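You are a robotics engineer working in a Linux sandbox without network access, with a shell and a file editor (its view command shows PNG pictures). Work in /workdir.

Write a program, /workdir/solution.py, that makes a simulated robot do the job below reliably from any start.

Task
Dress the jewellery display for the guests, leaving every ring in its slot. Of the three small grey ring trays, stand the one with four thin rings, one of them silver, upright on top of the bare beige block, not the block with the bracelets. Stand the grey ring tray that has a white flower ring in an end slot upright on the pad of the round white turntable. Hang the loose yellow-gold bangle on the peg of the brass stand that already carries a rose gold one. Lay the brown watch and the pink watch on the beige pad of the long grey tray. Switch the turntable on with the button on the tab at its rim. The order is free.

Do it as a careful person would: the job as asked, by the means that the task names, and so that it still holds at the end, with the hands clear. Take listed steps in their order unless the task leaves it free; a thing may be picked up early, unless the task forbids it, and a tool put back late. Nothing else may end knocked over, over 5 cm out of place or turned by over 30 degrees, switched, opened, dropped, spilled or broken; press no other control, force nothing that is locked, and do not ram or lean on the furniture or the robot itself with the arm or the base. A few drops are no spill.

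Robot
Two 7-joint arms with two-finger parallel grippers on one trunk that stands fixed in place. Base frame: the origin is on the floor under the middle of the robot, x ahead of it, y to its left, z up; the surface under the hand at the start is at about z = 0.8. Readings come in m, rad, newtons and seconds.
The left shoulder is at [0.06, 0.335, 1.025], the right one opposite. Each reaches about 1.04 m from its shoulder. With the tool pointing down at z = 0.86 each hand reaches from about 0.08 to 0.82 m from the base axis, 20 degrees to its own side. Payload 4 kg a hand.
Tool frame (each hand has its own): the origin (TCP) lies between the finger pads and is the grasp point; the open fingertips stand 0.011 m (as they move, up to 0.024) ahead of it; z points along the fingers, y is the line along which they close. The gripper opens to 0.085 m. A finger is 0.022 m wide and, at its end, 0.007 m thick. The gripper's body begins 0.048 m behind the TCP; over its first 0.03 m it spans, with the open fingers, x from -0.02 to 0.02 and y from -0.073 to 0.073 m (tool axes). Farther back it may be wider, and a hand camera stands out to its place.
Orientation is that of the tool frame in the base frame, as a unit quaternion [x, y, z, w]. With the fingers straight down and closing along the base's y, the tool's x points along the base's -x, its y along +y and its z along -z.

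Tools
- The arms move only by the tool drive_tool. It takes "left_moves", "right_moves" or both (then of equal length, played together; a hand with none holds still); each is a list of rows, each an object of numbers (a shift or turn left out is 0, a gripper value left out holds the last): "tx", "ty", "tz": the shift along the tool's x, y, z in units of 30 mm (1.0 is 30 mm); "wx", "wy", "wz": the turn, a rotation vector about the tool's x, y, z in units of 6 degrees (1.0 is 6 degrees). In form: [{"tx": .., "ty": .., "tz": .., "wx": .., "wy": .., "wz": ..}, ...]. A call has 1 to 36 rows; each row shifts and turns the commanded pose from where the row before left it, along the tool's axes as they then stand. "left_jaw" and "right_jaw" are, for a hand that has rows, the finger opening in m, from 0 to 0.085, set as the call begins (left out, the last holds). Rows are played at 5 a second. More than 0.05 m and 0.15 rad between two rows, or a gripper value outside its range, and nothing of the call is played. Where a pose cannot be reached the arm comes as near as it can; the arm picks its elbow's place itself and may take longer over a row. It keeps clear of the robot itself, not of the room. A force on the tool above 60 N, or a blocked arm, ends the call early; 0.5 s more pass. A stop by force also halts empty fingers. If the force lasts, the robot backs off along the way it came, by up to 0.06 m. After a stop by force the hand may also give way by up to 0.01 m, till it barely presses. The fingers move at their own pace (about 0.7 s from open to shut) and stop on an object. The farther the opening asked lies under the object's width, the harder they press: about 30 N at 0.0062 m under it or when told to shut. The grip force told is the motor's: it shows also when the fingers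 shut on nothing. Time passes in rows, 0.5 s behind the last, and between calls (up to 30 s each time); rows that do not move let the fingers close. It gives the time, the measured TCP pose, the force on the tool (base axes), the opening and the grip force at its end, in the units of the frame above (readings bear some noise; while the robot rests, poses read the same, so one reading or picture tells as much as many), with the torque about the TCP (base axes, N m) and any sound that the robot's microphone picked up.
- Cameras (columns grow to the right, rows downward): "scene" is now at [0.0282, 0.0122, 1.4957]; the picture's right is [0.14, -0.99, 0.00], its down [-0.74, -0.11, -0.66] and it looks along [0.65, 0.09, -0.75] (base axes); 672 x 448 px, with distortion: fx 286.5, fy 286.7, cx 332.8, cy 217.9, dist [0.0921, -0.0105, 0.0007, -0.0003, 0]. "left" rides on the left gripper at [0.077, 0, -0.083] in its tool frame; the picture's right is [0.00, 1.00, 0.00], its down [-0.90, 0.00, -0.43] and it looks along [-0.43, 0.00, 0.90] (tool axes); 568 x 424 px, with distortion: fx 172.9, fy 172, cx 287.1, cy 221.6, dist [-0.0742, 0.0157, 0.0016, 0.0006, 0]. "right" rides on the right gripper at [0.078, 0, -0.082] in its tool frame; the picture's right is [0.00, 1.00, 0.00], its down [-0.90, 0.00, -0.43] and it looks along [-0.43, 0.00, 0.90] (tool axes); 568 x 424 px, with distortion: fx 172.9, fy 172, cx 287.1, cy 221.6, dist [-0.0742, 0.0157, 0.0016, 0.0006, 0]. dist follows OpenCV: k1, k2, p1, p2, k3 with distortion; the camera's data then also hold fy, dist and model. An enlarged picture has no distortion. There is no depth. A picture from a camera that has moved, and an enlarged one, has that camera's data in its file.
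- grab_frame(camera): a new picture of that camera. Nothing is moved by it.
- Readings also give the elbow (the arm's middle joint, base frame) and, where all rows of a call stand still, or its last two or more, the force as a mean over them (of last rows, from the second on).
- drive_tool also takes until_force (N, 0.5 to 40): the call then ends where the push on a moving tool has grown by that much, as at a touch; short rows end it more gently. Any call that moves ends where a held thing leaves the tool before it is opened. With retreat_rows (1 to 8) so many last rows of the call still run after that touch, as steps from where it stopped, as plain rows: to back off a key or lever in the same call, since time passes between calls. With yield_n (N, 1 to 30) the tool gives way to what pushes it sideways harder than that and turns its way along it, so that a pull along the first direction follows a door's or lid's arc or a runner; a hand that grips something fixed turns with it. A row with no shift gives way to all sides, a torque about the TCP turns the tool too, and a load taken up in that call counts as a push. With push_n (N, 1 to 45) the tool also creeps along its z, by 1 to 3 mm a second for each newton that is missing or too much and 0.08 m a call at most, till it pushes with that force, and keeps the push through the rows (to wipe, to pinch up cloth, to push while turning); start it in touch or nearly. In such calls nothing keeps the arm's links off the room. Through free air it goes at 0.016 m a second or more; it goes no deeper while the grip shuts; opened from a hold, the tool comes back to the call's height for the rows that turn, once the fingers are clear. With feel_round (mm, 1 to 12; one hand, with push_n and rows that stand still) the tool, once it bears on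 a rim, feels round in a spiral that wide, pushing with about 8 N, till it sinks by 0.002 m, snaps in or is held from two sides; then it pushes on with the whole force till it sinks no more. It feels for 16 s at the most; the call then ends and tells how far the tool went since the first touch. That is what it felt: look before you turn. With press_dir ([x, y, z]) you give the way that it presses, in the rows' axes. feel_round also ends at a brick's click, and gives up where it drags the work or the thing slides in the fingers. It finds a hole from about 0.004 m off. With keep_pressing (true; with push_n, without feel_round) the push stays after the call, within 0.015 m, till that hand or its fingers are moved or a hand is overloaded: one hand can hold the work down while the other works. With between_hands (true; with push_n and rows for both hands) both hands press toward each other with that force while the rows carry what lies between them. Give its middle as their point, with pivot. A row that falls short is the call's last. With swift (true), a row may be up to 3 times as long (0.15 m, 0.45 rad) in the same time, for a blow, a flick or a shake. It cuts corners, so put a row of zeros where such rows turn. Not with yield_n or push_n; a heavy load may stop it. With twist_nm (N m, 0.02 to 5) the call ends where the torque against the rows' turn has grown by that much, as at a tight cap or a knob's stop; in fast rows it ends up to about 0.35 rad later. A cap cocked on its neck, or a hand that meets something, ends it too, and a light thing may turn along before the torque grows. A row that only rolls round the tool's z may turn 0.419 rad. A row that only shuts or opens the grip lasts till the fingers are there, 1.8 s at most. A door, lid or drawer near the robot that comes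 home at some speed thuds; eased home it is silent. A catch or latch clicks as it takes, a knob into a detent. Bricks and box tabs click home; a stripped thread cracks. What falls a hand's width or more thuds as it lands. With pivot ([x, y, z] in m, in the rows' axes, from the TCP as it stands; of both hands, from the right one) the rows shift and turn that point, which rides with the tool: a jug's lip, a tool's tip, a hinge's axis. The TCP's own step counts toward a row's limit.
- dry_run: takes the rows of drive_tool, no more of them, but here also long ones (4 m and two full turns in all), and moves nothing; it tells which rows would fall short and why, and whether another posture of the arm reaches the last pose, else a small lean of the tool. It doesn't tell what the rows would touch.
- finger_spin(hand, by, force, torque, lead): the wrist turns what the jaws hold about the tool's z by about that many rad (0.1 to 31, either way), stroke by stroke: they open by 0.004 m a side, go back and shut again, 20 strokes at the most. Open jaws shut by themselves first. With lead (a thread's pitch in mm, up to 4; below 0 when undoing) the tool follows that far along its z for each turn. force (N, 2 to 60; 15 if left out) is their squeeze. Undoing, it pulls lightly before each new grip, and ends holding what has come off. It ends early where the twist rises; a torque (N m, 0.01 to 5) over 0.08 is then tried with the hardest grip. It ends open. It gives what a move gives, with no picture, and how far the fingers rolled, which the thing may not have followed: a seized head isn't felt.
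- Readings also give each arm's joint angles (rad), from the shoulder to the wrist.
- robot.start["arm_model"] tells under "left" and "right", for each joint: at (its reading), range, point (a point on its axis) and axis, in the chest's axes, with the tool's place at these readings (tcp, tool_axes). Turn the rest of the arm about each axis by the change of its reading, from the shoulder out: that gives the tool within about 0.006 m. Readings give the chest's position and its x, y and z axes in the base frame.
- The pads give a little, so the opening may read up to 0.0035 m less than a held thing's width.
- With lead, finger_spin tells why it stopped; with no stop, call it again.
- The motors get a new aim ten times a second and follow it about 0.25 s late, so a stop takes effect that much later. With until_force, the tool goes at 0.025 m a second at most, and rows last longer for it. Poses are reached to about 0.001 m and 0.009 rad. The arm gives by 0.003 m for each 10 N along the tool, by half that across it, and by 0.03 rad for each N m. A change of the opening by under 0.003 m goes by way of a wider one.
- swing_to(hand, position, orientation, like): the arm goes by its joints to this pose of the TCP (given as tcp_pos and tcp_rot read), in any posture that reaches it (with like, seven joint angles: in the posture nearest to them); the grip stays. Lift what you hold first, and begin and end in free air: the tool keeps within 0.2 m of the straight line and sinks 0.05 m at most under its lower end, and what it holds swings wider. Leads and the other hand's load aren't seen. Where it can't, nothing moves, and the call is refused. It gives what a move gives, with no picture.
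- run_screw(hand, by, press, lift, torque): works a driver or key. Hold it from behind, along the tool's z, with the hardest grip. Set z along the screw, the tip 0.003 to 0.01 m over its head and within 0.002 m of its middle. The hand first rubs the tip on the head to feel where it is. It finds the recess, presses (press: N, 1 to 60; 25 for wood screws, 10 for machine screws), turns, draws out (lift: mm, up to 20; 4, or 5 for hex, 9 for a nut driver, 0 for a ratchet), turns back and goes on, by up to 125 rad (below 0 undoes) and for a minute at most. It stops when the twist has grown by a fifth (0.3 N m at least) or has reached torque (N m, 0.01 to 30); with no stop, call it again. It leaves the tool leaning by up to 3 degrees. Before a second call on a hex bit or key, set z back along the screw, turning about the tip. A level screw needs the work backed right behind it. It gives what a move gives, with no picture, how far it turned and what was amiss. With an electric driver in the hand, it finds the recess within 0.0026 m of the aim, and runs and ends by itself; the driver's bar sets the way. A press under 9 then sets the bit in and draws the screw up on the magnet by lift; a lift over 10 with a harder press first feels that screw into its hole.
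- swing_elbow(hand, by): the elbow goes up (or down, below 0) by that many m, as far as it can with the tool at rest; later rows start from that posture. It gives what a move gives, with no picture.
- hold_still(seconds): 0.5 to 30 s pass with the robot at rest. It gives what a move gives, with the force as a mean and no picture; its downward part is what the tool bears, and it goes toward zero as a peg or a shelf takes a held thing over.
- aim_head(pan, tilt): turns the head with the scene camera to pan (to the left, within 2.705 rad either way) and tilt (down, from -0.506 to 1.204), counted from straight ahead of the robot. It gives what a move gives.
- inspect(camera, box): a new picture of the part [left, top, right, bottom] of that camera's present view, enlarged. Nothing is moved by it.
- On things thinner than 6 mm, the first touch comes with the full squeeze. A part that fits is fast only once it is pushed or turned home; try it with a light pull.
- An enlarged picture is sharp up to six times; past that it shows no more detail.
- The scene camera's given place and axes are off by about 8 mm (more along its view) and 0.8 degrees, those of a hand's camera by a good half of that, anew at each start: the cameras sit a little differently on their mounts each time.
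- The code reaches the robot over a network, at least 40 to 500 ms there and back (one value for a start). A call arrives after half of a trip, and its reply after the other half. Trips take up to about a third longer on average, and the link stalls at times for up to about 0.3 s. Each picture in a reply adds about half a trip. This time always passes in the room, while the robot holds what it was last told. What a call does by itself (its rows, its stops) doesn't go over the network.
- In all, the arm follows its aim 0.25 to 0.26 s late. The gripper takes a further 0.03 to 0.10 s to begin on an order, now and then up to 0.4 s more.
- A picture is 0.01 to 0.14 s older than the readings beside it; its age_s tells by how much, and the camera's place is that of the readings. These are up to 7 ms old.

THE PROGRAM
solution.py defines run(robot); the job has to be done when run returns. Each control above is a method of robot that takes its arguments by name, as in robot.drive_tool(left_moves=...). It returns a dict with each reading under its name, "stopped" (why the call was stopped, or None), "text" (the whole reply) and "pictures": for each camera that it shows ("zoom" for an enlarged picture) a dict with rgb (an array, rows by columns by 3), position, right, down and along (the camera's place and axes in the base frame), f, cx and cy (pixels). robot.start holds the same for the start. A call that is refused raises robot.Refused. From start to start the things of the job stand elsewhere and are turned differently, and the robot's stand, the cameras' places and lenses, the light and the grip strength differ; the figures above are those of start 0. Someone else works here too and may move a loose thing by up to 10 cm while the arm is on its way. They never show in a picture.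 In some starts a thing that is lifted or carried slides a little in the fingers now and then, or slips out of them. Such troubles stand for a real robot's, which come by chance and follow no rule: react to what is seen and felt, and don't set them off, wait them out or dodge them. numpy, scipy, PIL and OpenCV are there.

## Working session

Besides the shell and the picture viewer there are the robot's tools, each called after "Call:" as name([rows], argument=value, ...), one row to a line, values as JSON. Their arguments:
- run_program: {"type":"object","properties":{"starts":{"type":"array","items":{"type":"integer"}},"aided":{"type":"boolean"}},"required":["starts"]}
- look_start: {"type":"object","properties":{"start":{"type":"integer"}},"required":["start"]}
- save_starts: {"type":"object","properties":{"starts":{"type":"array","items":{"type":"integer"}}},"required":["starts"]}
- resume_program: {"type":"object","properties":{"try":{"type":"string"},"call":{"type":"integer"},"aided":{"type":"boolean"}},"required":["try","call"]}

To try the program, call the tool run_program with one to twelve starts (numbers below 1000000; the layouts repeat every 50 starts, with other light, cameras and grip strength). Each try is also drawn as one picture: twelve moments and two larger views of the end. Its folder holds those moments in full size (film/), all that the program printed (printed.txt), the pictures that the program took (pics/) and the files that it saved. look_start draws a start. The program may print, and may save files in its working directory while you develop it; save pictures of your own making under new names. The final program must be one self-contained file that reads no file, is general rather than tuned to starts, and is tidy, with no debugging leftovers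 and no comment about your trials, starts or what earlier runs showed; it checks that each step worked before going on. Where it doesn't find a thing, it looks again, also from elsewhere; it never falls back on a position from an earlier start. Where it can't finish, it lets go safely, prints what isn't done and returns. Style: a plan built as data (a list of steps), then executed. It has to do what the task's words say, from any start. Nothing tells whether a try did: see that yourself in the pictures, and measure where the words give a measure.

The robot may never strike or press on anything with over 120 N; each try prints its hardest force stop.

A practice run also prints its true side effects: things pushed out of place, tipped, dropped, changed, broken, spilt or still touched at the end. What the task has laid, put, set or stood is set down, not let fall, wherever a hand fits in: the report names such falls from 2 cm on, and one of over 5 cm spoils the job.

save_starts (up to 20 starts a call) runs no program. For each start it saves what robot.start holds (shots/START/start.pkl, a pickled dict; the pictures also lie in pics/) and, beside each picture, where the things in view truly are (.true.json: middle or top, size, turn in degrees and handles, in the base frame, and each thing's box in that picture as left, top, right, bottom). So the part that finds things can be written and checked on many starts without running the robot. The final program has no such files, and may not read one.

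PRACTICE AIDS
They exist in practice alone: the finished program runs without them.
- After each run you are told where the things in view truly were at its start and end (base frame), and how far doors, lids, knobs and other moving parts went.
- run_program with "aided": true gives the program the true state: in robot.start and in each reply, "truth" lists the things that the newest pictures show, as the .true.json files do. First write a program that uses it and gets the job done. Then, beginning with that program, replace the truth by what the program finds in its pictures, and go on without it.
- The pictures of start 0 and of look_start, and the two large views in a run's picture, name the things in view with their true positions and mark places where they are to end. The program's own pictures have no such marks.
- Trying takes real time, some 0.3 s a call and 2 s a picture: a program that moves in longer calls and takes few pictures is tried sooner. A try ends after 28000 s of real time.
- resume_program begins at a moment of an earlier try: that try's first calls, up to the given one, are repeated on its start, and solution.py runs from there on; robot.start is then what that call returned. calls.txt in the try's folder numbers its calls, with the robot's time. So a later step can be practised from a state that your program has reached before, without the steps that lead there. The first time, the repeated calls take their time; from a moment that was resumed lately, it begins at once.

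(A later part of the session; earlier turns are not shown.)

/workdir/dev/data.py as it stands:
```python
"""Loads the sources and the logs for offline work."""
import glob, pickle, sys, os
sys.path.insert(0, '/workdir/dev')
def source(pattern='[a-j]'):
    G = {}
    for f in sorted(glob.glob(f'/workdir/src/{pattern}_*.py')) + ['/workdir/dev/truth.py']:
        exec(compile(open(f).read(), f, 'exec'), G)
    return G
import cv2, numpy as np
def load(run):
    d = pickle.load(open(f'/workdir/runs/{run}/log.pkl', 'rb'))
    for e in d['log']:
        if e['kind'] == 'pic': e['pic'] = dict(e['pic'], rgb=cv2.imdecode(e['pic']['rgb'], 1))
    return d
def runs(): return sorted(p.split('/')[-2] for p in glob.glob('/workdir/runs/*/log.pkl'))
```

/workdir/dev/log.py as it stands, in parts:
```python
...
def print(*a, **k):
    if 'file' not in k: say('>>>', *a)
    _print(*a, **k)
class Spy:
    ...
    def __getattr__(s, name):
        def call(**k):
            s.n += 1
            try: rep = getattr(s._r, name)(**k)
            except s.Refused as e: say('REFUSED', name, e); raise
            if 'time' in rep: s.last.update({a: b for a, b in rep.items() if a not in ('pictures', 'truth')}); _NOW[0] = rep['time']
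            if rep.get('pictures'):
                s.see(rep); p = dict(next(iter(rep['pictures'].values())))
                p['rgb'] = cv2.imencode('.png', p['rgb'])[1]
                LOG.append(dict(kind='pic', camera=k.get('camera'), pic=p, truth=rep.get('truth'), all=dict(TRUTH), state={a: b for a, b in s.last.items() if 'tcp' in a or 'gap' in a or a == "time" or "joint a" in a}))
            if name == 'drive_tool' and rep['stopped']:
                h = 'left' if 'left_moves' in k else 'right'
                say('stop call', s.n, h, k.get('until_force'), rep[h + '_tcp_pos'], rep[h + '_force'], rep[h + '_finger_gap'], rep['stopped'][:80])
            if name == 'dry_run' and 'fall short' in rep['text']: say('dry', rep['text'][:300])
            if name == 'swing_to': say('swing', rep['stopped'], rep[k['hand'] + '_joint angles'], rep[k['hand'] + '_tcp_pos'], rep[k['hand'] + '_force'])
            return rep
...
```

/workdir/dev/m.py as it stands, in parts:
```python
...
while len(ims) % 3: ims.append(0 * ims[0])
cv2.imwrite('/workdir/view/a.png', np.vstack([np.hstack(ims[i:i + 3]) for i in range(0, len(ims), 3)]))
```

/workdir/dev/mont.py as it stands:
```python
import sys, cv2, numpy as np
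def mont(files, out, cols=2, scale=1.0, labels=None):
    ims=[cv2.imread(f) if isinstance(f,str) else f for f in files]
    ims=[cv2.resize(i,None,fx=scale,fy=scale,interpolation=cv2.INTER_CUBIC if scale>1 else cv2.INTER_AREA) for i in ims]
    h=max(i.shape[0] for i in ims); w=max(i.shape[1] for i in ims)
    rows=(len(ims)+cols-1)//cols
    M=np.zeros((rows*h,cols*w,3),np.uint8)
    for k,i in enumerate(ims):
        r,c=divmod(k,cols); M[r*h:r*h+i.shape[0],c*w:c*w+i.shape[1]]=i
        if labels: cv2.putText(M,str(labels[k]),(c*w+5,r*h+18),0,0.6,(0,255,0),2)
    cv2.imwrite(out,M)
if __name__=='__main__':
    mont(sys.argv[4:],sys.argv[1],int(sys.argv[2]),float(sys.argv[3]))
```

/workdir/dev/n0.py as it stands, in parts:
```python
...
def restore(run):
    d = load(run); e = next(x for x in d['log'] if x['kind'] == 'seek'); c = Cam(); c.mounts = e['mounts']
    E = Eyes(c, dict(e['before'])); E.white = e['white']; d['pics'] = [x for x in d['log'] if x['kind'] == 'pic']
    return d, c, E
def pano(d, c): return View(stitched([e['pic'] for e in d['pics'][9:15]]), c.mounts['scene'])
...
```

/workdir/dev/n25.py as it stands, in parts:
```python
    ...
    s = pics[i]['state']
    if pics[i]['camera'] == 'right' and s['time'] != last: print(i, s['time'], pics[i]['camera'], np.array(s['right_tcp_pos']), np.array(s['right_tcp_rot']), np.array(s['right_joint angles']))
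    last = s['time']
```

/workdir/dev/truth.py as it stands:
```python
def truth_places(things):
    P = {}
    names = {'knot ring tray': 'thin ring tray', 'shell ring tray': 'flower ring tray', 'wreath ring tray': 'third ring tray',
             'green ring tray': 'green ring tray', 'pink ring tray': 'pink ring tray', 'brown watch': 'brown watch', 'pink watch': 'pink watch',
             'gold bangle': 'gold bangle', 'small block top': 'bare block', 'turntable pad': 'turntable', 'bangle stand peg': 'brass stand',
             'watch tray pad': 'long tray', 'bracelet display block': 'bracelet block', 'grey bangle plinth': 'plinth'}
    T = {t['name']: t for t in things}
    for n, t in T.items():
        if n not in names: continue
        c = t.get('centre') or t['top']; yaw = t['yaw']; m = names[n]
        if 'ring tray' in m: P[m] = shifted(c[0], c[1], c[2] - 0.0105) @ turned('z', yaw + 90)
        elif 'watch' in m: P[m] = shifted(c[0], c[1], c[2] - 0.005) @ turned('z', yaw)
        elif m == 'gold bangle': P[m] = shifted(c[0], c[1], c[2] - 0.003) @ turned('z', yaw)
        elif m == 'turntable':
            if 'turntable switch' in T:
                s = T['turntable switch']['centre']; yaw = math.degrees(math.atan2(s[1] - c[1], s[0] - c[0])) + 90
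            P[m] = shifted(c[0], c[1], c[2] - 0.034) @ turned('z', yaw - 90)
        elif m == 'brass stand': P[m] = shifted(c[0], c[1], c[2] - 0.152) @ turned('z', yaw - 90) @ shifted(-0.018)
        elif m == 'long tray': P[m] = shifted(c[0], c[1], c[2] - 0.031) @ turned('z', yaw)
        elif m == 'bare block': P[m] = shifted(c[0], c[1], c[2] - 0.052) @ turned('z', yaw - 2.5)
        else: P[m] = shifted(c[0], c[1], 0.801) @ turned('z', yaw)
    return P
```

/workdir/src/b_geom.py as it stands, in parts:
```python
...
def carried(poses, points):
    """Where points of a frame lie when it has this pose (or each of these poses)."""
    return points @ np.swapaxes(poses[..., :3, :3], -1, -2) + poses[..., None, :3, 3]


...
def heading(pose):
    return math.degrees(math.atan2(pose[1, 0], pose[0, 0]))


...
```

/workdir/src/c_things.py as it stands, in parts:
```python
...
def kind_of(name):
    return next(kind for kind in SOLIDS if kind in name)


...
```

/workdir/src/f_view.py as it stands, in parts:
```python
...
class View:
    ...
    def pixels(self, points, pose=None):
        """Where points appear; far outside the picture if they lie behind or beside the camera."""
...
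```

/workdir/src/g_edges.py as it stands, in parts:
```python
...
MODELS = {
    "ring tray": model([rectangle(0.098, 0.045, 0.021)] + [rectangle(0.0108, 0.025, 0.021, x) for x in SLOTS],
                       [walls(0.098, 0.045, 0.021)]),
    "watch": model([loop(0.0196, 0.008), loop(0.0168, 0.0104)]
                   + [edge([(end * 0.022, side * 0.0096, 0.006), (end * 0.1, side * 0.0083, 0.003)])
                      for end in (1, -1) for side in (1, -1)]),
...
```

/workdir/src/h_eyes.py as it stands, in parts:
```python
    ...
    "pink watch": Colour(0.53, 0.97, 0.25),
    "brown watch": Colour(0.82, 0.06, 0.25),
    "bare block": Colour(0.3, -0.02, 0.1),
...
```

View /workdir/runs/028_start64/film.png

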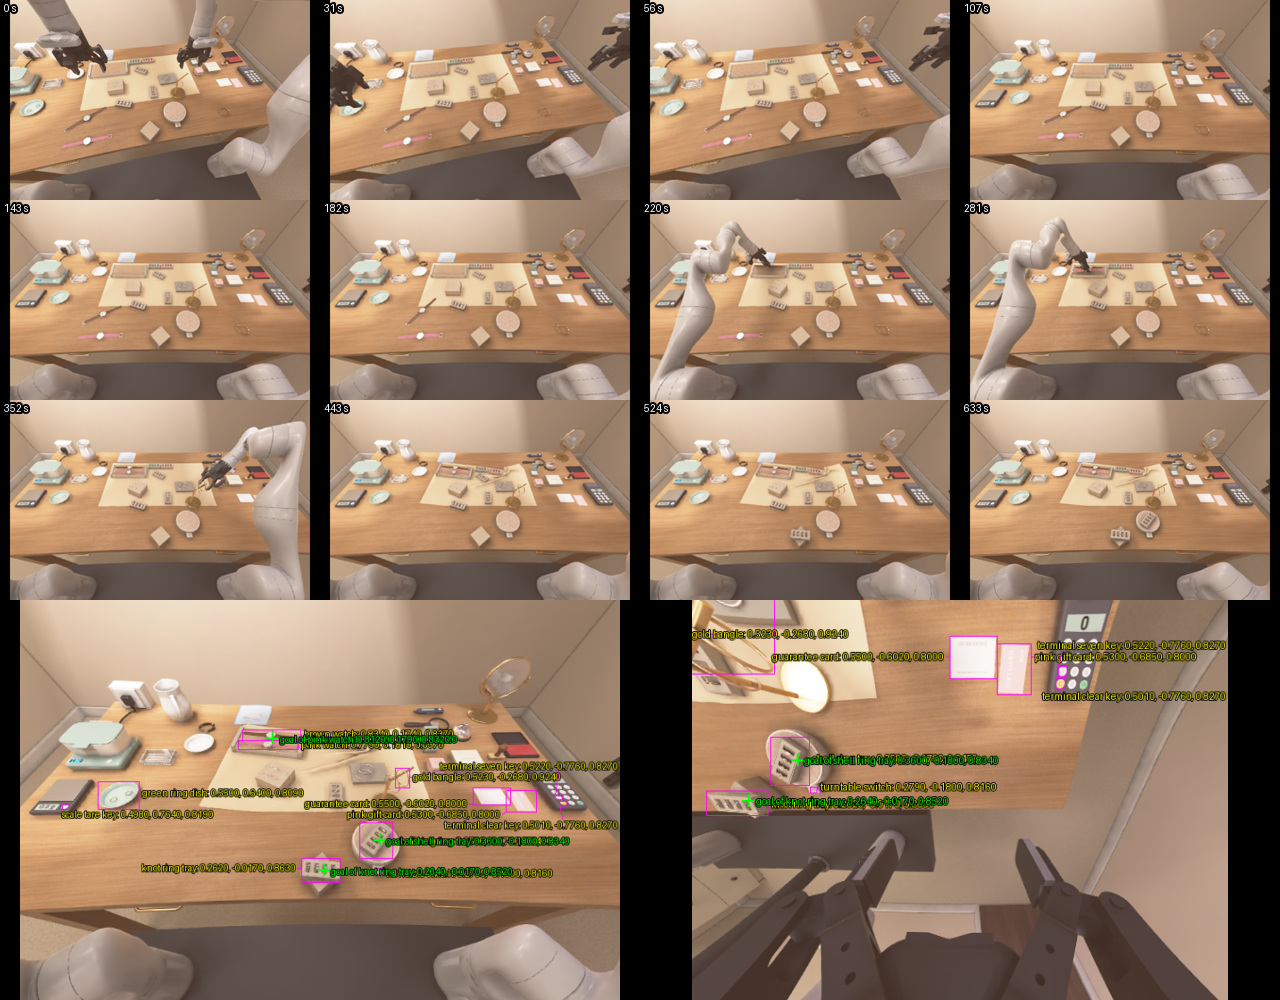

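```bash
cd /workdir/dev; cat > n27.py <<'EOF'
import sys
from data import *
d = load(sys.argv[1])
pics = [e for e in d['log'] if e['kind'] == 'pic']
ims = []
for i in map(int, sys.argv[2:]):
    im = cv2.resize(pics[i]['pic']['rgb'], (640, 460))[..., ::-1].copy()
    cv2.putText(im, f"{i} t={pics[i]['state']['time']}", (5, 20), 0, 0.6, (255, 0, 0), 2); ims.append(im)
    c = pics[i]['camera']; c = 'left' if c == 'scene' else c
    print(i, pics[i]['camera'], pics[i]['state'][c + '_tcp_pos'], pics[i]['state'][c + '_tcp_rot'], pics[i]['state'][c + '_finger_gap'], [(t['name'], t['centre'], t['yaw'], t['tilt']) for t in pics[i]['truth'] or [] if t['name'] in ('brown watch', 'watch tray')])
while len(ims) % 3: ims.append(ims[0] * 0)
cv2.imwrite('/workdir/view/a.png', np.vstack([np.hstack(ims[i:i + 3]) for i in range(0, len(ims), 3)]))
EOF
python3 n27.py 028_start64 31 32 33 35 36 37; ls ../runs/028_start64/film; sed -n '100,112p' ../runs/028_start64/calls.txt
```

```text
31 scene [0.3294, 0.5797, 1.1338] [1.0, -0.001, 0.002, 0.001] 0.0852 [('brown watch', [0.449, 0.348, 0.805], -33.0, 0)]
32 scene [0.3294, 0.5797, 1.1338] [1.0, -0.001, 0.002, 0.001] 0.0852 [('brown watch', [0.449, 0.348, 0.805], -33.0, 0)]
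33 left [0.467, 0.3445, 0.8927] [0.962, -0.075, -0.262, -0.021] 0.0852 [('brown watch', [0.449, 0.348, 0.805], -33.0, 0)]
35 left [0.4537, 0.3457, 0.8262] [0.963, -0.075, -0.257, -0.022] 0.0563 [('brown watch', [0.449, 0.348, 0.805], -33.0, 0)]
36 left [0.8328, 0.2265, 0.8747] [0.53, 0.808, -0.141, 0.216] 0.0395 [('brown watch', [0.835, 0.222, 0.854], 90.0, 0)]
37 scene [0.3301, 0.5815, 1.1315] [1.0, -0.003, -0.002, -0.002] 0.0855 [('brown watch', [0.836, 0.223, 0.837], 90.0, 1)]
00_0s.png
01_31s.png
02_56s.png
03_107s.png
04_143s.png
05_182s.png
06_220s.png
07_281s.png
08_352s.png
09_443s.png
10_524s.png
11_633s.png
100 205.4 s drive_tool
101 206.5 s drive_tool
102 207.7 s drive_tool
103 208.7 s drive_tool
104 210.1 s drive_tool
105 212.8 s dry_run
106 220.2 s drive_tool
107 220.3 s grab_frame
108 220.6 s dry_run
109 221.6 s drive_tool
110 222.4 s drive_tool
111 223.6 s drive_tool
112 225.8 s drive_tool
```

View /workdir/view/a.png

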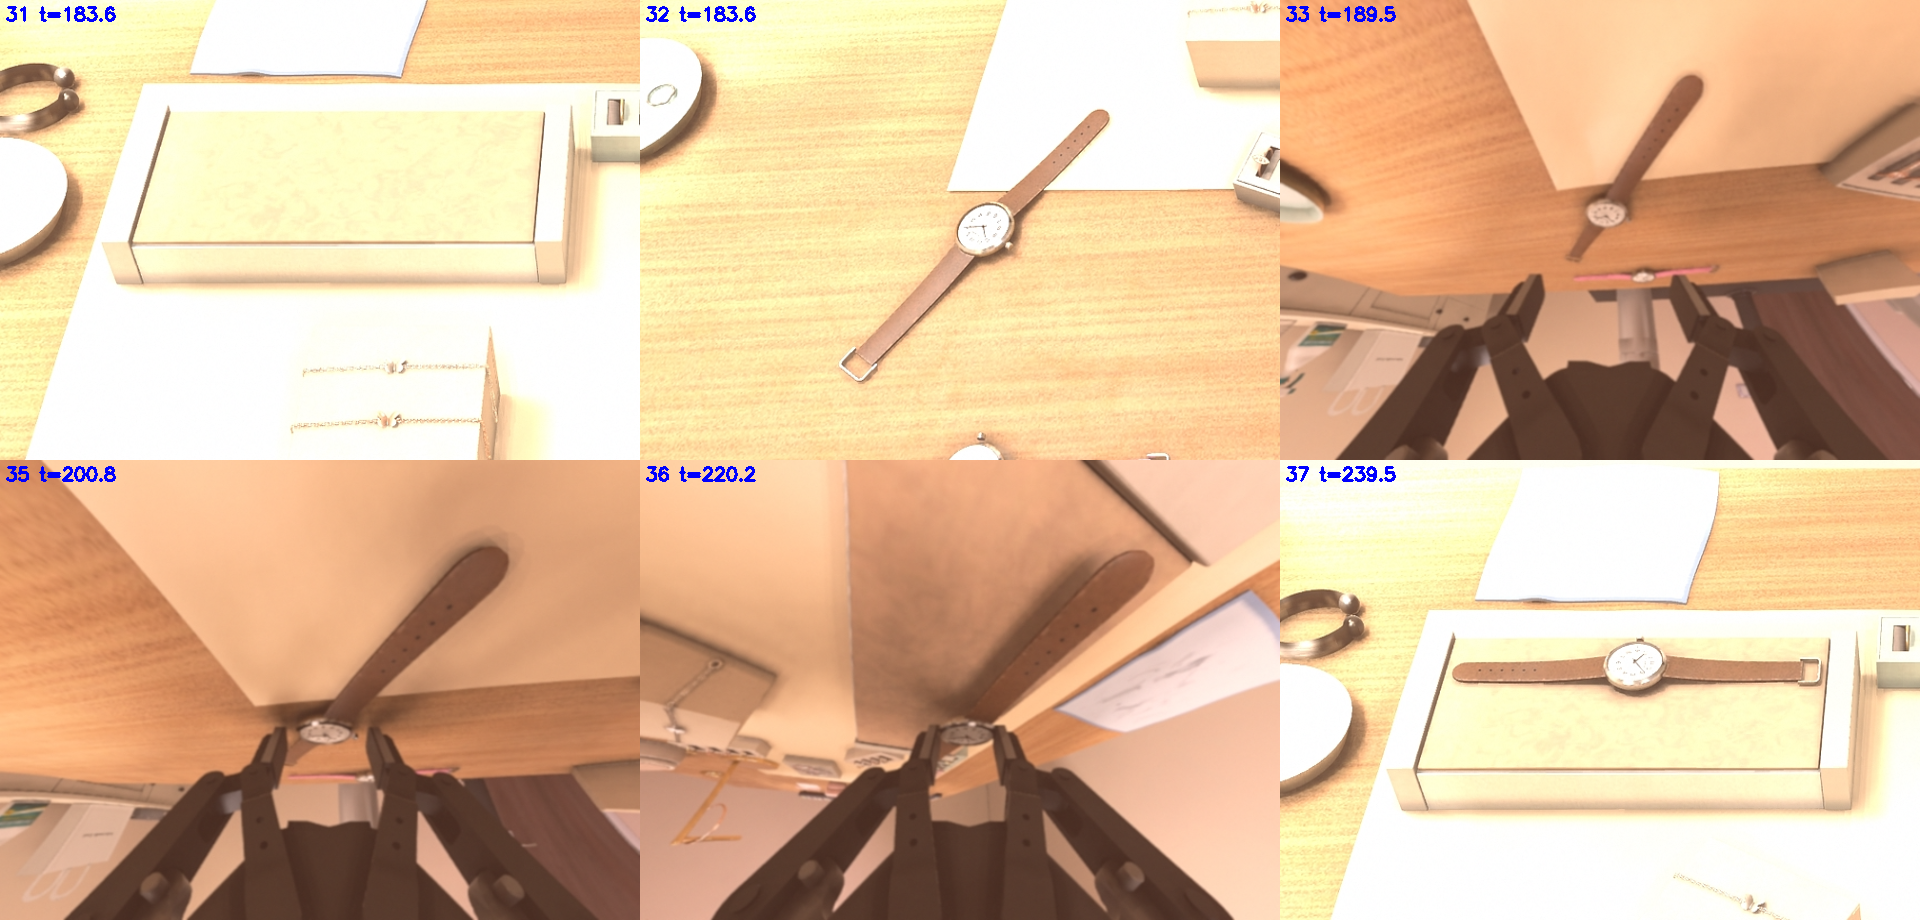

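```bash
cd /workdir/dev; cat > n28.py <<'EOF'
import sys
from data import *
d = load(sys.argv[1])
pics = [e for e in d['log'] if e['kind'] == 'pic']
last = {}
for i, e in enumerate(pics):
    for t in e['truth'] or []:
        c = np.array(t.get('centre') or t.get('top')); n = t['name']
        if n in last and (np.linalg.norm(c - last[n][0]) > 0.003 or abs(t['yaw'] - last[n][1]) > 3) and not n.endswith('ring') and 'yaw' in t:
            print(i, e['state']['time'], n, last[n], '->', c, t['yaw'], t.get('tilt'))
        if 'yaw' in t: last[n] = (c, t['yaw'], e['state']['time'])
EOF
python3 n28.py 028_start64 | cut -c1-200; cd ..; python3 - <<'EOF'
import cv2, numpy as np
fs = ['05_182s', '06_220s', '07_281s', '08_352s', '09_443s', '11_633s']
ims = [cv2.imread(f'runs/028_start64/film/{f}.png') for f in fs]; print(ims[0].shape)
h, w = ims[0].shape[:2]
ims = [cv2.resize(im[int(.2*h):int(.65*h), int(.22*w):int(.75*w)], (800, 450), interpolation=cv2.INTER_CUBIC) for im in ims]
cv2.imwrite('view/a.png', np.vstack([np.hstack(ims[i:i+2]) for i in (0, 2, 4)]))
EOF
sed -n '/lay pink watch True/,/stand thin ring tray True/p' runs/028_start64/trace.txt | cut -c1-200 | head -50
```

```text
31 183.6 brown watch (array([0.423, 0.336, 0.805]), -60.0, 158.3) -> [0.449 0.348 0.805] -33.0 0
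36 220.2 brown watch (array([0.449, 0.348, 0.805]), -33.0, 200.8) -> [0.835 0.222 0.854] 90.0 0
37 239.5 brown watch (array([0.835, 0.222, 0.854]), 90.0, 220.2) -> [0.836 0.223 0.837] 90.0 1
40 248.6 bracelet display block (array([0.618, 0.168, 0.827]), -90.0, 200.8) -> [0.612 0.136 0.827] -119.0 0
43 281.0 pink watch (array([0.285, 0.312, 0.805]), 92.0, 258.9) -> [0.775 0.222 0.859] -89.0 5
44 300.9 pink watch (array([0.775, 0.222, 0.859]), -89.0, 281.0) -> [0.78  0.221 0.837] -88.0 1
52 342.6 gold bangle (array([ 0.321, -0.486,  0.803]), -117.0, 321.7) -> [ 0.565 -0.333  0.949] 114.0 48
53 367.2 gold bangle (array([ 0.565, -0.333,  0.949]), 114.0, 342.6) -> [ 0.523 -0.268  0.924] 60.0 87
57 407.7 knot ring tray (array([ 0.772, -0.015,  0.811]), -36.0, 377.5) -> [ 0.765 -0.026  0.811] -39.0 0
57 407.7 brown watch (array([0.836, 0.223, 0.837]), 90.0, 377.5) -> [0.837 0.199 0.837] 86.0 1
57 407.7 watch tray pad (array([0.813, 0.224, 0.832]), -90.0, 377.5) -> [0.814 0.202 0.832] -94.0 None
57 407.7 pink watch (array([0.78 , 0.221, 0.837]), -88.0, 377.5) -> [0.781 0.202 0.837] -92.0 1
58 414.9 pink ring tray (array([ 0.882, -0.085,  0.811]), 0.0, 377.5) -> [ 0.853 -0.114  0.811] -4.0 0
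59 446.0 knot ring tray (array([ 0.765, -0.026,  0.811]), -39.0, 414.9) -> [ 0.744 -0.042  0.811] -44.0 0
59 446.0 brown watch (array([0.837, 0.199, 0.837]), 86.0, 414.9) -> [0.834 0.174 0.837] 82.0 1
59 446.0 watch tray pad (array([0.814, 0.202, 0.832]), -94.0, 414.9) -> [0.812 0.179 0.832] -98.0 None
59 446.0 pink watch (array([0.781, 0.202, 0.837]), -92.0, 414.9) -> [0.779 0.181 0.837] -97.0 1
60 456.5 pink ring tray (array([ 0.853, -0.114,  0.811]), -4.0, 414.9) -> [ 0.812 -0.149  0.811] -13.0 0
65 505.9 knot ring tray (array([ 0.744, -0.042,  0.811]), -44.0, 474.7) -> [ 0.21  -0.052  0.884] -6.0 3
66 525.5 knot ring tray (array([ 0.21 , -0.052,  0.884]), -6.0, 505.9) -> [ 0.262 -0.017  0.863] -6.0 0
69 536.8 rose gold butterfly bracelet (array([0.599, 0.168, 0.854]), -88.0, 200.8) -> [0.595 0.145 0.854] -116.0 0
72 566.9 shell ring tray (array([0.48 , 0.123, 0.811]), 161.0, 547.7) -> [ 0.358 -0.177  0.869] 180.0 1
73 586.1 shell ring tray (array([ 0.358, -0.177,  0.869]), 180.0, 566.9) -> [ 0.36  -0.177  0.845] 180.0 0
88 623.9 shell ring tray (array([ 0.36 , -0.177,  0.845]), 180.0, 607.2) -> [ 0.36  -0.183  0.845] 9.0 0
88 623.9 turntable pad (array([ 0.36 , -0.18 ,  0.834]), -90.0, 607.2) -> [ 0.36  -0.18   0.834] 100.0 None
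89 626.6 shell ring tray (array([ 0.36 , -0.183,  0.845]), 9.0, 623.9) -> [ 0.363 -0.181  0.845] 76.0 0
89 626.6 turntable pad (array([ 0.36 , -0.18 ,  0.834]), 100.0, 623.9) -> [ 0.36  -0.18   0.834] 167.0 None
(400, 640, 3)
 300.9 == step lay pink watch True call 154 real 572
 300.9 seek brass stand scene pic 45 ok [-1.1 -0.3 -0.5] 1
 300.9 seek gold bangle scene pic 46 ok [-0.9 -1.1  0.5] -0
 300.9 choose gold bangle right g2 w0 lean 40/50
 309.9 seek gold bangle right pic 47 ok [-0.6 -1.1  0.5] 2
 309.9 seek gold bangle right pic 48 ok [-0.6 -1.7  0.5] -0
 313.9 seek gold bangle right pic 49 ok [-0.7 -1.1  0.5] 1
 313.9 seek gold bangle right pic 50 ok [-0.7 -1.5  0.5] 1
 321.7 seek gold bangle right pic 51 ok [-0.8 -1.3  0.5] 1
 325.8 stop call 172 right 1.5 [0.3176, -0.4917, 0.8215] [-0.4, -0.5, 0.4] 0.059 stopped in row 7 (right hand): the force on the tool changed by as much as was a
 330.3 squeezed 54.3/55 f32 fz2.1 low -0.0
 331.8 picked 0.0543 call 177
 331.8 choose gold bangle right g2 w0 lean 40/50
 342.6 seek brass stand right pic 52 ok [-0.9 -1.2 -0.5] -0
 342.6 choose gold bangle right g2 w0 lean 40/50
 356.8 stop call 187 right 2.0 [0.5326, -0.2838, 0.9309] [0.1, 0.0, 1.6] 0.0537 stopped in row 21 (right hand): the force on the tool changed by as much as was 
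 360.6 let go call 189
 367.2 seek gold bangle scene pic 53 ok [-3.3  1.5  2.9] 13
 367.2 == step hang gold bangle True call 193 real 687
 367.2 seek bare block scene pic 54 ok [-0.5  0.7  0.5] -0
 367.2 seek thin ring tray scene pic 55 ok [108.6 -69.7  -0. ] 36 BIG
 377.5 seek thin ring tray right pic 56 ok [108.6 -69.6  -0. ] 36 BIG
 377.5 DRAG thin ring tray right [ 0.878 -0.137  0.849] 30 [-0.05  -0.087]
 388.7 stop call 203 right 1.5 [0.8781, -0.1367, 0.8479] [0.4, 0.2, -0.1] 0.0 stopped in row 11 (right hand): the force on the tool changed by as much as was 
 407.7 TRUTH moved knot ring tray [ 0.772 -0.015  0.811] [ 0.765 -0.026  0.811]
 407.7 TRUTH moved brown watch [0.836 0.223 0.837] [0.837 0.199 0.837]
 407.7 TRUTH moved watch tray pad [0.813 0.224 0.832] [0.814 0.202 0.832]
 407.7 TRUTH moved pink watch [0.78  0.221 0.837] [0.781 0.202 0.837]
 407.7 seek thin ring tray scene pic 57 ok [ 87.2 -88.9  -0. ] 35 BIG
 414.9 TRUTH moved pink ring tray [ 0.882 -0.085  0.811] [ 0.853 -0.114  0.811]
 414.9 seek thin ring tray right pic 58 ok [ 87.  -87.8  -0. ] 35 BIG
 414.9 DRAG thin ring tray right [ 0.845 -0.166  0.849] 30 [-0.077 -0.064]
 425.9 stop call 218 right 1.5 [0.8467, -0.1651, 0.8485] [-0.4, 0.9, 1.4] 0.0001 stopped in row 14 (right hand): the force on the tool changed by as much as was 
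 446.0 TRUTH moved knot ring tray [ 0.765 -0.026  0.811] [ 0.744 -0.042  0.811]
 446.0 TRUTH moved brown watch [0.837 0.199 0.837] [0.834 0.174 0.837]
 446.0 TRUTH moved watch tray pad [0.814 0.202 0.832] [0.812 0.179 0.832]
 446.0 TRUTH moved pink watch [0.781 0.202 0.837] [0.779 0.181 0.837]
 446.0 seek thin ring tray scene pic 59 ok [  67.5 -106.5   -0. ] 31 BIG
 446.0 choose thin ring tray right g28 w0 lean 30/30
 456.5 TRUTH moved pink ring tray [ 0.853 -0.114  0.811] [ 0.812 -0.149  0.811]
 456.5 seek thin ring tray right pic 60 ok [-0.4  0.5 -0. ] 0
 458.9 seek thin ring tray right pic 61 ok [-0.6 -0.  -0. ] -0
 458.9 choose thin ring tray right g8 w0 lean 10/10
 464.6 TRUTH moved satin table runner [ 0.709 -0.005  0.8  ] [ 0.699 -0.023  0.802]
 464.6 seek thin ring tray right pic 62 ok [-1.2 -0.3 -0. ] 0
 468.4 seek thin ring tray right pic 63 ok [-0.9 -0.3 -0. ] -0
 474.7 seek thin ring tray right pic 64 ok [-1.  -0.3 -0. ] 0
 481.1 squeezed 44.1/45 f32 fz-0.5 low 3.3
 482.5 picked 0.0441 call 248
 482.5 choose thin ring tray right g8 w0 lean 10/10
```

View /workdir/view/a.png

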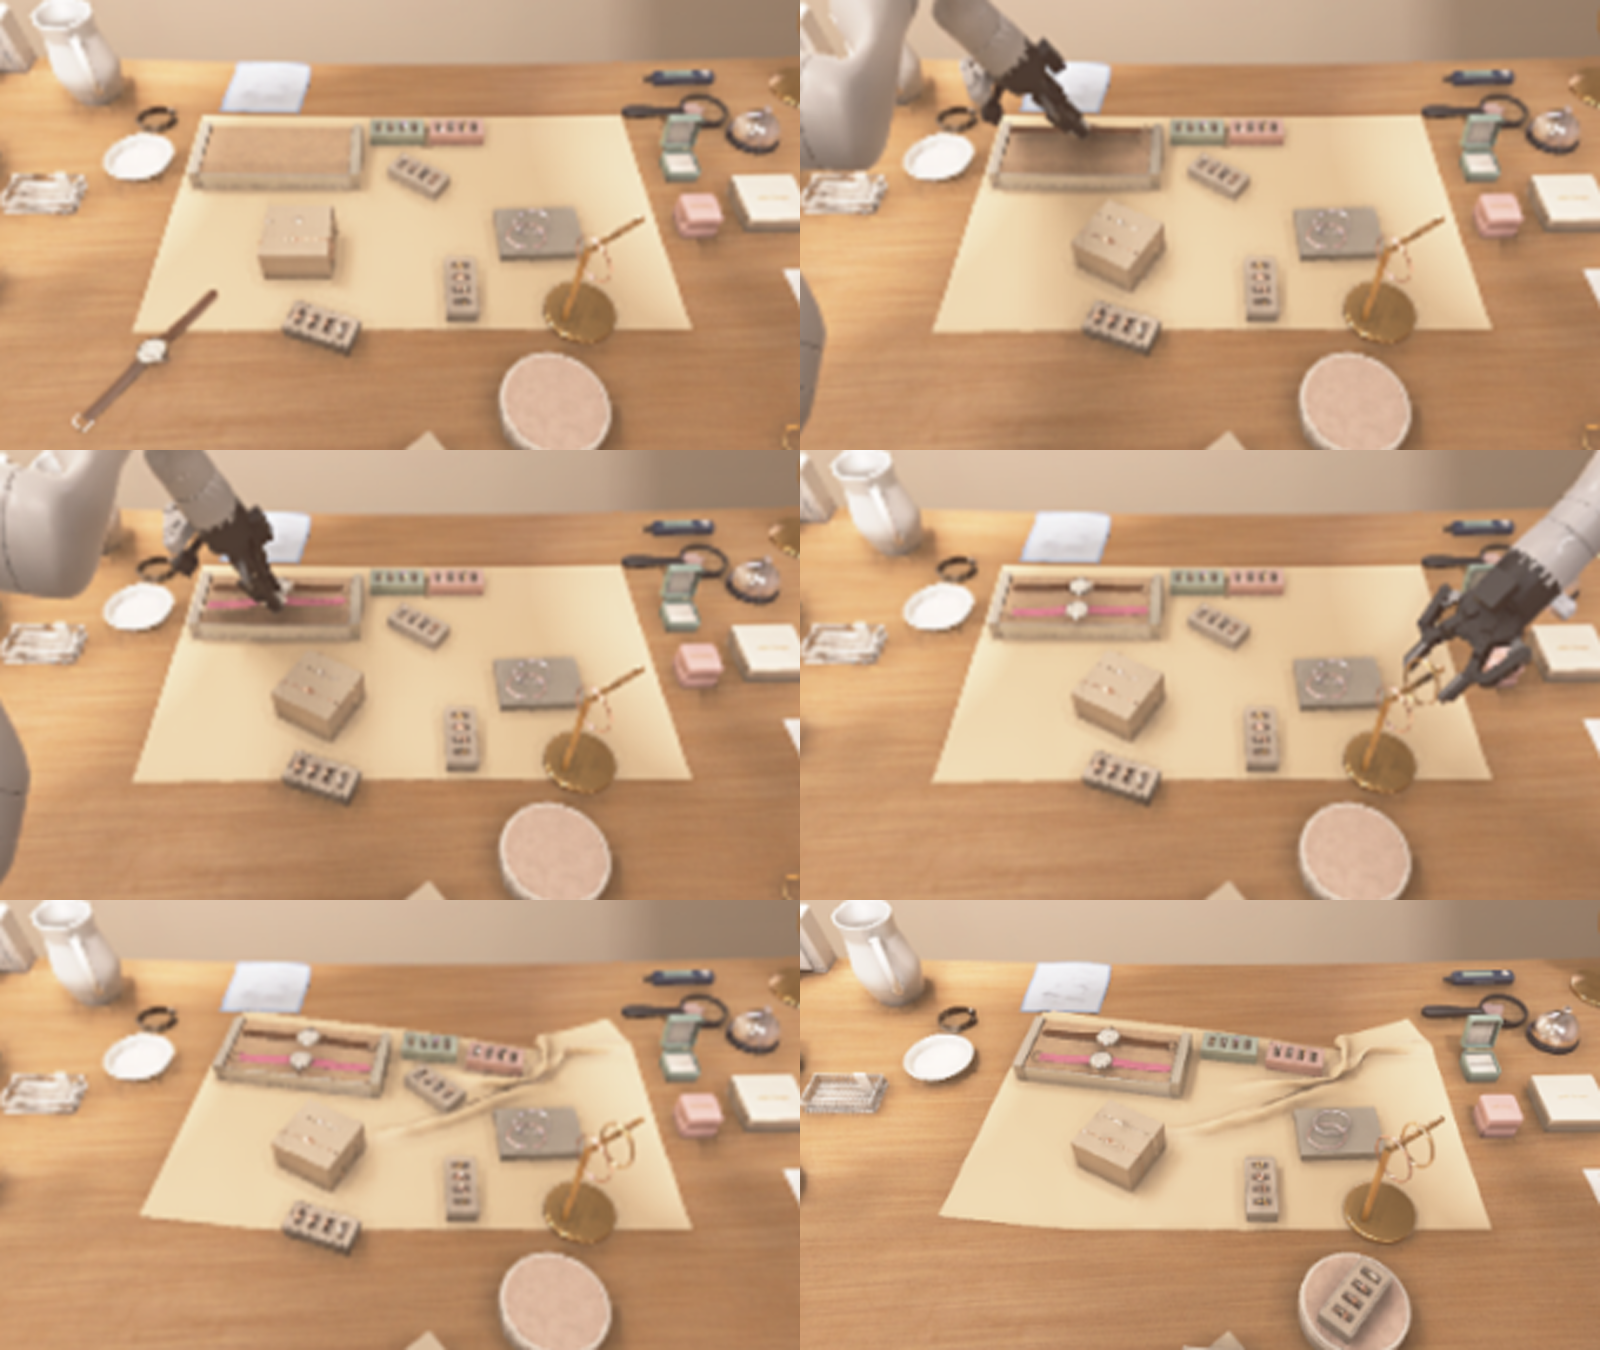

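```bash
cd /workdir/dev
sed -n '1,/tell apart.* True/p' ../runs/028_start64/trace.txt | cut -c1-200; cat n0.py n18.py n1.py; cat ../src/g_edges.py
```

```text
  56.7 stock missing ['pink ring tray', 'bracelet block']
  56.7 stock missing ['pink ring tray', 'bracelet block']
  56.7 == step survey table True call 32 real 179
  56.7 seek thin ring tray scene pic 15 ok [ 0.   0.2 -0. ] 1
  56.7 seek flower ring tray scene pic 16 ok [-0.8 -0.5 -0. ] -1
  56.7 seek third ring tray scene pic 17 ok 
  56.7 rings thin ring tray [-0.05 -1.53]
  56.7 rings flower ring tray [ 0.01 -2.32]
  56.7 rings third ring tray [ 0.11 -1.75]
  99.2 seek thin ring tray right pic 21 ok [108.8  37.1  -0. ] 36 BIG
 116.0 seek flower ring tray left pic 22 ok [-0.2  0.3 -0. ] -0
 116.0 rings flower ring tray [1.35 0.08]
 132.0 seek third ring tray right pic 24 ok 
 132.0 rings third ring tray [ 0.36 -0.41]
 132.0 named [129, 0]
 132.0 == step tell apart grey ring trays True call 53 real 277
"""Offline helpers for logs of the full program."""
from vt import *
class Cam: pass
def restore(run):
    d = load(run); e = next(x for x in d['log'] if x['kind'] == 'seek'); c = Cam(); c.mounts = e['mounts']
    E = Eyes(c, dict(e['before'])); E.white = e['white']; d['pics'] = [x for x in d['log'] if x['kind'] == 'pic']
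    return d, c, E
def pano(d, c): return View(stitched([e['pic'] for e in d['pics'][9:15]]), c.mounts['scene'])
def seeks(d):
    last = None
    for e in d['log']:
        if e['kind'] == 'pic': last = e
        elif e['kind'] == 'seek': yield e, last, View(last['pic'], e['mounts'][last['camera']]), [(a, [Solid(*x) for x in b]) for a, b in e['screens']]
"""n18.py runs: take_stock again with the present code."""
from n0 import *
for r in sys.argv[1:]:
    d,c,E=restore(r); v=pano(d,c); views=[(View(e['pic'],c.mounts[e['camera']]),screens_of(e)) for e in d['pics'][:8]]
    E.take_stock([(v,[]),*views]); P=truth_of(d['pics'][14]); P={**truth_of(d['pics'][-1]),**P}
    grey=[P[k] for k in GREY_TRAYS if k in P]
    err={n:round(1000*(min(apart(p,g) for g in grey) if n in GREY_TRAYS else apart(p,P[n]))) for n,p in E.places.items() if n in P}
    print(r,'missing',[k for k in COLOURS if k not in E.places],{n:e for n,e in err.items() if e>3},flush=True)
from n0 import *
ims=[]
for r in sys.argv[1:]:
    d,c,E=restore(r); v=pano(d,c)
    grid = level_grid((0.1, -1), (1.15, 1), TABLE, 0.003)
    im=picked(v.rgb,v.pixels(grid))[...,::-1].copy()
    for p in E.clutter(v):
        i,j=int((p[1]+1)/0.003),int((p[0]-0.1)/0.003); im[i,j]=(255,0,0)
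    im=np.ascontiguousarray(np.rot90(im,1)[:, ::-1])
    cv2.putText(im,r,(5,345),0,0.5,(0,0,255),1)
    ims.append(im)
mont(ims,'../view/a.png',2,1.3)
# ------------------------------------------------------------- edge models and their fitting

def edge(corners, facing=(0, 0, 0), radius=0.0, spacing=0.004):
    """Points along a line of corners. A row holds a point, the line's direction, the way that must face
    the camera (zero: any) and, for one outline of a rod, the rod's signed radii along the three axes."""
    corners = np.array(corners, float)
    rows = []
    for a, b in zip(corners, corners[1:]):
        count = max(1, round(np.linalg.norm(b - a) / spacing))
        rows += [[*(a + (b - a) * (i + 0.5) / count), *unit(b - a), *facing, *np.broadcast_to(radius, 3) * side]
                 for i in range(count) for side in ((1, -1) if radius else (0,))]
    return np.array(rows)


def rectangle(length, width, z, x=0.0, spacing=0.004):
    signs = ((1, 1), (-1, 1), (-1, -1), (1, -1), (1, 1))
    return edge([(x + a * length / 2, b * width / 2, z) for a, b in signs], spacing=spacing)


def loop(radii, z, radius=0.0, side=False):
    """An oval; with side, it is the foot of a wall that hides its far half."""
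    corners = oval(np.broadcast_to(radii, 2), z, round(np.mean(radii) * 1500))
    rows = edge([*corners, corners[0]], radius=radius, spacing=1)
    rows[:, 6:8] = side * unit(rows[:, :2])
    return rows


def walls(length, width, top, spacing=0.006):
    """The feet and the upright edges of a box's four walls."""
    corners = np.array([(1, 1), (-1, 1), (-1, -1), (1, -1), (1, 1)]) * (length / 2, width / 2)
    return np.concatenate([edge([(*a, top), (*a, 0), (*b, 0), (*b, top)], (*unit(a + b), 0), spacing=spacing)
                           for a, b in zip(corners, corners[1:])])


Model = namedtuple("Model", "outline edges period turns")


def model(outline, rest=(), period=180, turns=(0,)):
    """The level outline is searched for at every yaw up to its period; all edges are then fitted,
    beginning from each of the further turns."""
    return Model(np.concatenate(outline), np.concatenate([*outline, *rest]), period, turns)


def box_model(length, width, top, period=180):
    return model([rectangle(length, width, top)], [walls(length, width, top)], period)


SLOTS = np.array([-1.5, -0.5, 0.5, 1.5]) * 0.0213
ALL_ROUND = range(0, 360, 15)
MODELS = {
    "ring tray": model([rectangle(0.098, 0.045, 0.021)] + [rectangle(0.0108, 0.025, 0.021, x) for x in SLOTS],
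                       [walls(0.098, 0.045, 0.021)]),
    "watch": model([loop(0.0196, 0.008), loop(0.0168, 0.0104)]
                   + [edge([(end * 0.022, side * 0.0096, 0.006), (end * 0.1, side * 0.0083, 0.003)])
                      for end in (1, -1) for side in (1, -1)]),
    "gold bangle": model([loop((0.031, 0.026), 0.003, 0.00135)]),
    "bare block": box_model(0.075, 0.075, 0.052, 90),
    "bracelet block": model([rectangle(0.1, 0.097, 0.052)]
                            + [edge([(-0.048, y, 0.053), (0.048, y, 0.053)], radius=0.0016, spacing=0.008) for y in (0.019, -0.019)],
                            [walls(0.1, 0.097, 0.052)]),
    "plinth": box_model(0.13, 0.092, 0.015),
    "long tray": model([rectangle(0.246, 0.116, 0.031, spacing=0.008)]
                       + [edge([(end * 0.122, 0.061, 0.033), (end * 0.14, 0.061, 0.033), (end * 0.14, -0.061, 0.033),
                                (end * 0.122, -0.061, 0.033)], spacing=0.008) for end in (1, -1)],
                       [walls(0.28, 0.122, 0.033, 0.012)]),
    "turntable": model([loop(0.0667, 0.033), loop(0.0622, 0.034)],
                       [loop(0.0665, 0.002, side=True),
                        edge(oval((0.0078, 0.0078), 0, 20) + BUTTON, (1, 0, 1)),
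                        edge([(x, y, 0.015) for x, y in ((0.07, 0.015), (0.091, 0.015), (0.091, -0.015), (0.07, -0.015))],
                             (1, 0, 1), spacing=0.002)],
                       1, ALL_ROUND),
    "brass stand": model([loop(0.05, 0.008)],
                         [loop(0.05, 0.0, side=True), edge([(POST, 0, 0.012), (POST, 0, 0.15)], radius=0.005, spacing=0.006),
                          edge([(POST + 0.006, 0, PEG_HEIGHT), (PEG_TIP, 0, PEG_HEIGHT)], radius=PEG_RADIUS)],
                         1, ALL_ROUND),
}


def in_picture(view, pose, edges, screens):
    """The edge points that the view shows: in the thing's frame, as pixels, and their normals in the picture."""
    eye = carried(inverse(pose), view.pose[None, :3, 3])[0]
    edges = edges[(edges[:, 6:9] * unit(eye - edges[:, :3])).sum(1) >= 0]
    aside = unit(np.cross(edges[:, 3:6], edges[:, :3] - eye))
    points = edges[:, :3] + edges[:, 9:] * unit(aside * np.abs(edges[:, 9:]))
    pixels = view.pixels(carried(pose, points))
    ahead = unit(view.pixels(carried(pose, points + 0.0005 * edges[:, 3:6])) - pixels)
    seen = view.covers(pixels, 3) & unhidden(view.pose[:3, 3], carried(pose, points), screens)
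    return points[seen], pixels[seen], ahead[seen] @ [[0, 1], [-1, 0]]


def edginess(view, pixels, normals, reach):
    """Along each normal, in half pixels: from 0 to 1, how clearly an edge crosses it there."""
    grid = pixels[:, None] + normals[:, None] * np.arange(-2 * reach, 2 * reach + 1)[:, None] / 2
    right, down, grain = view.slopes
    right, down = picked(right, grid), picked(down, grid)
    x, y = normals.T.astype(np.float32)[..., None, None]
    across, along = np.linalg.norm(right * x + down * y, axis=-1), np.linalg.norm(right * y - down * x, axis=-1)
    peak = ndimage.maximum_filter1d(across, 7) + 1e-6
    return np.maximum(across - along, 0) / (peak + grain) * (across / peak) ** 2


def twisted(twist):
    return posed(twist[:3], Rotation.from_rotvec(twist[3:]))


def sliding(shift, degrees):
    """The freedoms of a thing that stands on something level."""
    return np.diag([shift, shift, 0, 0, 0, math.radians(degrees)])[[0, 1, 5]]


Fit = namedtuple("Fit", "score count pose")


def fit(views, edges, pose, freedoms, rounds=3):
    """Moves the pose until the edges lie on those of the views, each given with its screens.

    The freedoms are the largest twists to try, in the thing's frame. The score tells by how much
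    more the pictures show edges under the model's than beside them.
    """
    notches = np.linspace(-1, 1, round(2200 ** (1 / len(freedoms))) // 2 * 2 + 1, dtype=np.float32)
    trials = np.stack(np.meshgrid(*[notches] * len(freedoms)), -1).reshape(-1, len(freedoms))
    gains = []
    for _ in range(rounds):
        totals, gains = -0.02 * (trials ** 2).sum(1), []
        for view, screens in views:
            points, pixels, normals = in_picture(view, pose, edges, screens)
            if len(points) < 8:
                continue
            nudged = np.array([pose @ twisted(0.01 * twist) for twist in freedoms])
            rates = (100 * ((view.pixels(carried(nudged, points)) - pixels) * normals).sum(-1)).astype(np.float32)
            reach = int(min(np.abs(rates).sum(0).max(), 90)) + 9
            slack = np.linalg.norm(rates, axis=0).mean() * (notches[1] - notches[0])
            profiles = edginess(view, pixels, normals, reach)
            profiles = ndimage.gaussian_filter1d(ndimage.maximum_filter1d(profiles, 1 + 2 * int(0.7 * slack)), 0.6 + 0.5 * slack)
            columns = np.clip(2 * (trials @ rates + reach) + 0.5, 0, 4 * reach).astype(np.int32)
            values = profiles.ravel()[columns + np.arange(len(points), dtype=np.int32) * profiles.shape[1]]
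            totals = totals + values.sum(1)
            gains.append(values - profiles.mean(1))
        if not gains:
            return Fit(0.0, 0, pose)
        best = totals.argmax()
        pose = pose @ twisted(trials[best] @ freedoms)
        freedoms = freedoms * 1.7 * (notches[1] - notches[0])
    gains = np.concatenate([gain[best] for gain in gains])
    return Fit(float(gains.mean()), len(gains), pose)


def level_grid(low, high, z, step):
    x, y = np.meshgrid(*(np.arange(a, b + step, step) for a, b in zip(low, high)))
    return np.stack([x, y, np.full_like(x, z)], -1)


def search(view, screens, shape, low, high, floor, count=10):
    """The likeliest poses of a thing that stands at this height with its middle between two corners.

    The view is laid flat, and its edges' directions (as doubled angles) are matched with the outline's.
    """
    radius = np.linalg.norm(shape.outline[:, :2], axis=1).max()
    step = max(0.002, radius / 36)
    size = math.ceil(radius / step) + 3
    grid = level_grid(np.subtract(low, size * step), np.add(high, size * step), floor + np.median(shape.outline[:, 2]), step)
    pixels = view.pixels(grid.reshape(-1, 3)).reshape(*grid.shape[:2], 2)
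    coarse = grid[::3, ::3]
    free = unhidden(view.pose[:3, 3], coarse.reshape(-1, 3), screens, 0.003).reshape(coarse.shape[:2])
    seen = ndimage.binary_erosion(view.covers(pixels) & free.repeat(3, 0).repeat(3, 1)[:len(grid), :grid.shape[1]])
    if seen.sum() < 100:
        return []
    footprint = np.median(np.linalg.norm(np.diff(pixels, axis=1, append=0), axis=-1)[seen])
    right, down, grain = slopes_of(picked(cv2.GaussianBlur(view.tones, (0, 0), 0.3 * footprint), pixels), seen)
    field = (((right + 1j * down) ** 2).sum(-1) * seen / ((right ** 2 + down ** 2).sum(-1) + (1.5 * grain) ** 2))
    spectrum = fft.fft2(field.astype(np.complex64), [fft.next_fast_len(length) for length in field.shape])
    best = np.full(np.subtract(seen.shape, 2 * size), -1, np.float32)
    yaws = np.zeros_like(best)
    for yaw in np.linspace(0, shape.period, math.ceil(math.radians(shape.period) * size / 2.5), endpoint=False):
        turn = turned("z", yaw)[:2, :2]
        ways = shape.outline[:, 3:5] @ turn.T
        cells = np.rint((shape.outline[:, :2] @ turn.T + ways @ [[0, 1], [-1, 0]] * shape.outline[:, 9:10]) / step).astype(int) + size
        stencil = np.zeros((2 * size + 1, 2 * size + 1), np.complex64)
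        np.add.at(stencil, (cells[:, 1], cells[:, 0]), -(ways @ [1, 1j]) ** 2 / len(cells))
        match = fft.ifft2(spectrum * fft.fft2(ndimage.gaussian_filter(stencil, 0.6), spectrum.shape).conj()).real
        match = match[:len(best), :best.shape[1]]
        yaws[match > best] = yaw
        best = np.maximum(best, match)
    rows, columns = np.nonzero((best == ndimage.maximum_filter(best, 9)) & (best > 0.1))
    matches, extent = [], np.abs(shape.outline[:, :2]).max(0)
    for r, c in sorted(zip(rows, columns), key=lambda cell: -best[cell])[:4 * count]:
        pose = shifted(*grid[r + size, c + size, :2], floor) @ turned("z", yaws[r, c])
        if all((np.abs((inverse(other) @ pose)[:2, 3]) > extent).any() for _, other in matches):
            matches.append((best[r, c], pose))
    return matches[:count]
```

```bash
cd /workdir/dev; export OMP_NUM_THREADS=1 OPENBLAS_NUM_THREADS=1; cat vt.py | head -40; cat > n29.py <<'EOF'
from n0 import *
d,c,E=restore(sys.argv[1]); v=pano(d,c)
im = v.rgb[..., ::-1].copy(); print(im.shape)
for n, p in E.places.items():
    for q in v.pixels(carried(p, MODELS[kind_of(n)].outline[:, :3])): cv2.circle(im, tuple(int(x) for x in q), 1, (255, 0, 0), -1)
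    q = v.pixels(p[None, :3, 3])[0]; cv2.putText(im, n[:8], (int(q[0]), int(q[1]) - 20), 0, 0.5, (0, 0, 255), 1)
    print(n, np.round(p[:3, 3], 3), round(heading(p)))
cv2.imwrite('/workdir/view/a.png', cv2.resize(im, None, fx=1900 / im.shape[1], fy=1900 / im.shape[1], interpolation=cv2.INTER_AREA))
EOF
python3 n29.py 028_start64
```

```text
"""Helpers for offline vision tests."""
from data import *
from mont import mont
G = source(); globals().update({k: v for k, v in G.items() if not k.startswith('__')})
def tool_of(e, hand): return posed(e['state'][hand + '_tcp_pos'], Rotation.from_quat(e['state'][hand + '_tcp_rot']))
def screens_of(e):
    h = e['camera']
    return [] if h == 'scene' else [(tool_of(e, h), gripper_solids(e['state'][h + '_finger_gap']))]
def truth_of(e, fresh=False): return truth_places(list(e['truth']) if fresh else list(e['all'].values()))
def draw(view, items, scale=1, crop=None):
    im = cv2.resize(view.rgb[..., ::-1].copy(), None, fx=scale, fy=scale, interpolation=cv2.INTER_CUBIC)
    allp = []
    for pose, edges, screens, col in items:
        _, px, n = in_picture(view, pose, edges, screens)
        for p in (px + 0.5) * scale - 0.5:
            cv2.circle(im, tuple(int(round(16 * v)) for v in p), 10, col, -1, cv2.LINE_AA, 4); allp.append(p)
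    if crop and allp:
        a = np.maximum(np.min(allp, 0) - crop, 0).astype(int); b = (np.max(allp, 0) + crop).astype(int)
        im = im[a[1]:b[1], a[0]:b[0]]
    return im
def fitbox(im, w, h):
    s = min(w / im.shape[1], h / im.shape[0]); return cv2.resize(im, None, fx=s, fy=s, interpolation=cv2.INTER_AREA if s < 1 else cv2.INTER_CUBIC)
def hanging(stand, along): return stand @ shifted(along, 0, PEG_HEIGHT - 0.024) @ turned("y", 90) @ shifted(z=-BANGLE_HEIGHT / 2)
(925, 2061, 3)
turntable [ 0.359 -0.18   0.8  ] 180
pink watch [0.285 0.312 0.8  ] 92
brown watch [0.423 0.336 0.8  ] 120
bare block [ 0.263 -0.016  0.8  ] 39
brass stand [ 0.509 -0.243  0.8  ] -57
long tray [0.811 0.223 0.8  ] 90
gold bangle [ 0.32  -0.487  0.8  ] 63
green ring tray [ 0.545 -0.075  0.8  ] 0
thin ring tray [0.882 0.023 0.8  ] 91
flower ring tray [0.479 0.123 0.8  ] 70
third ring tray [ 0.881 -0.085  0.8  ] 91
plinth [ 0.649 -0.204  0.8  ] 91
```

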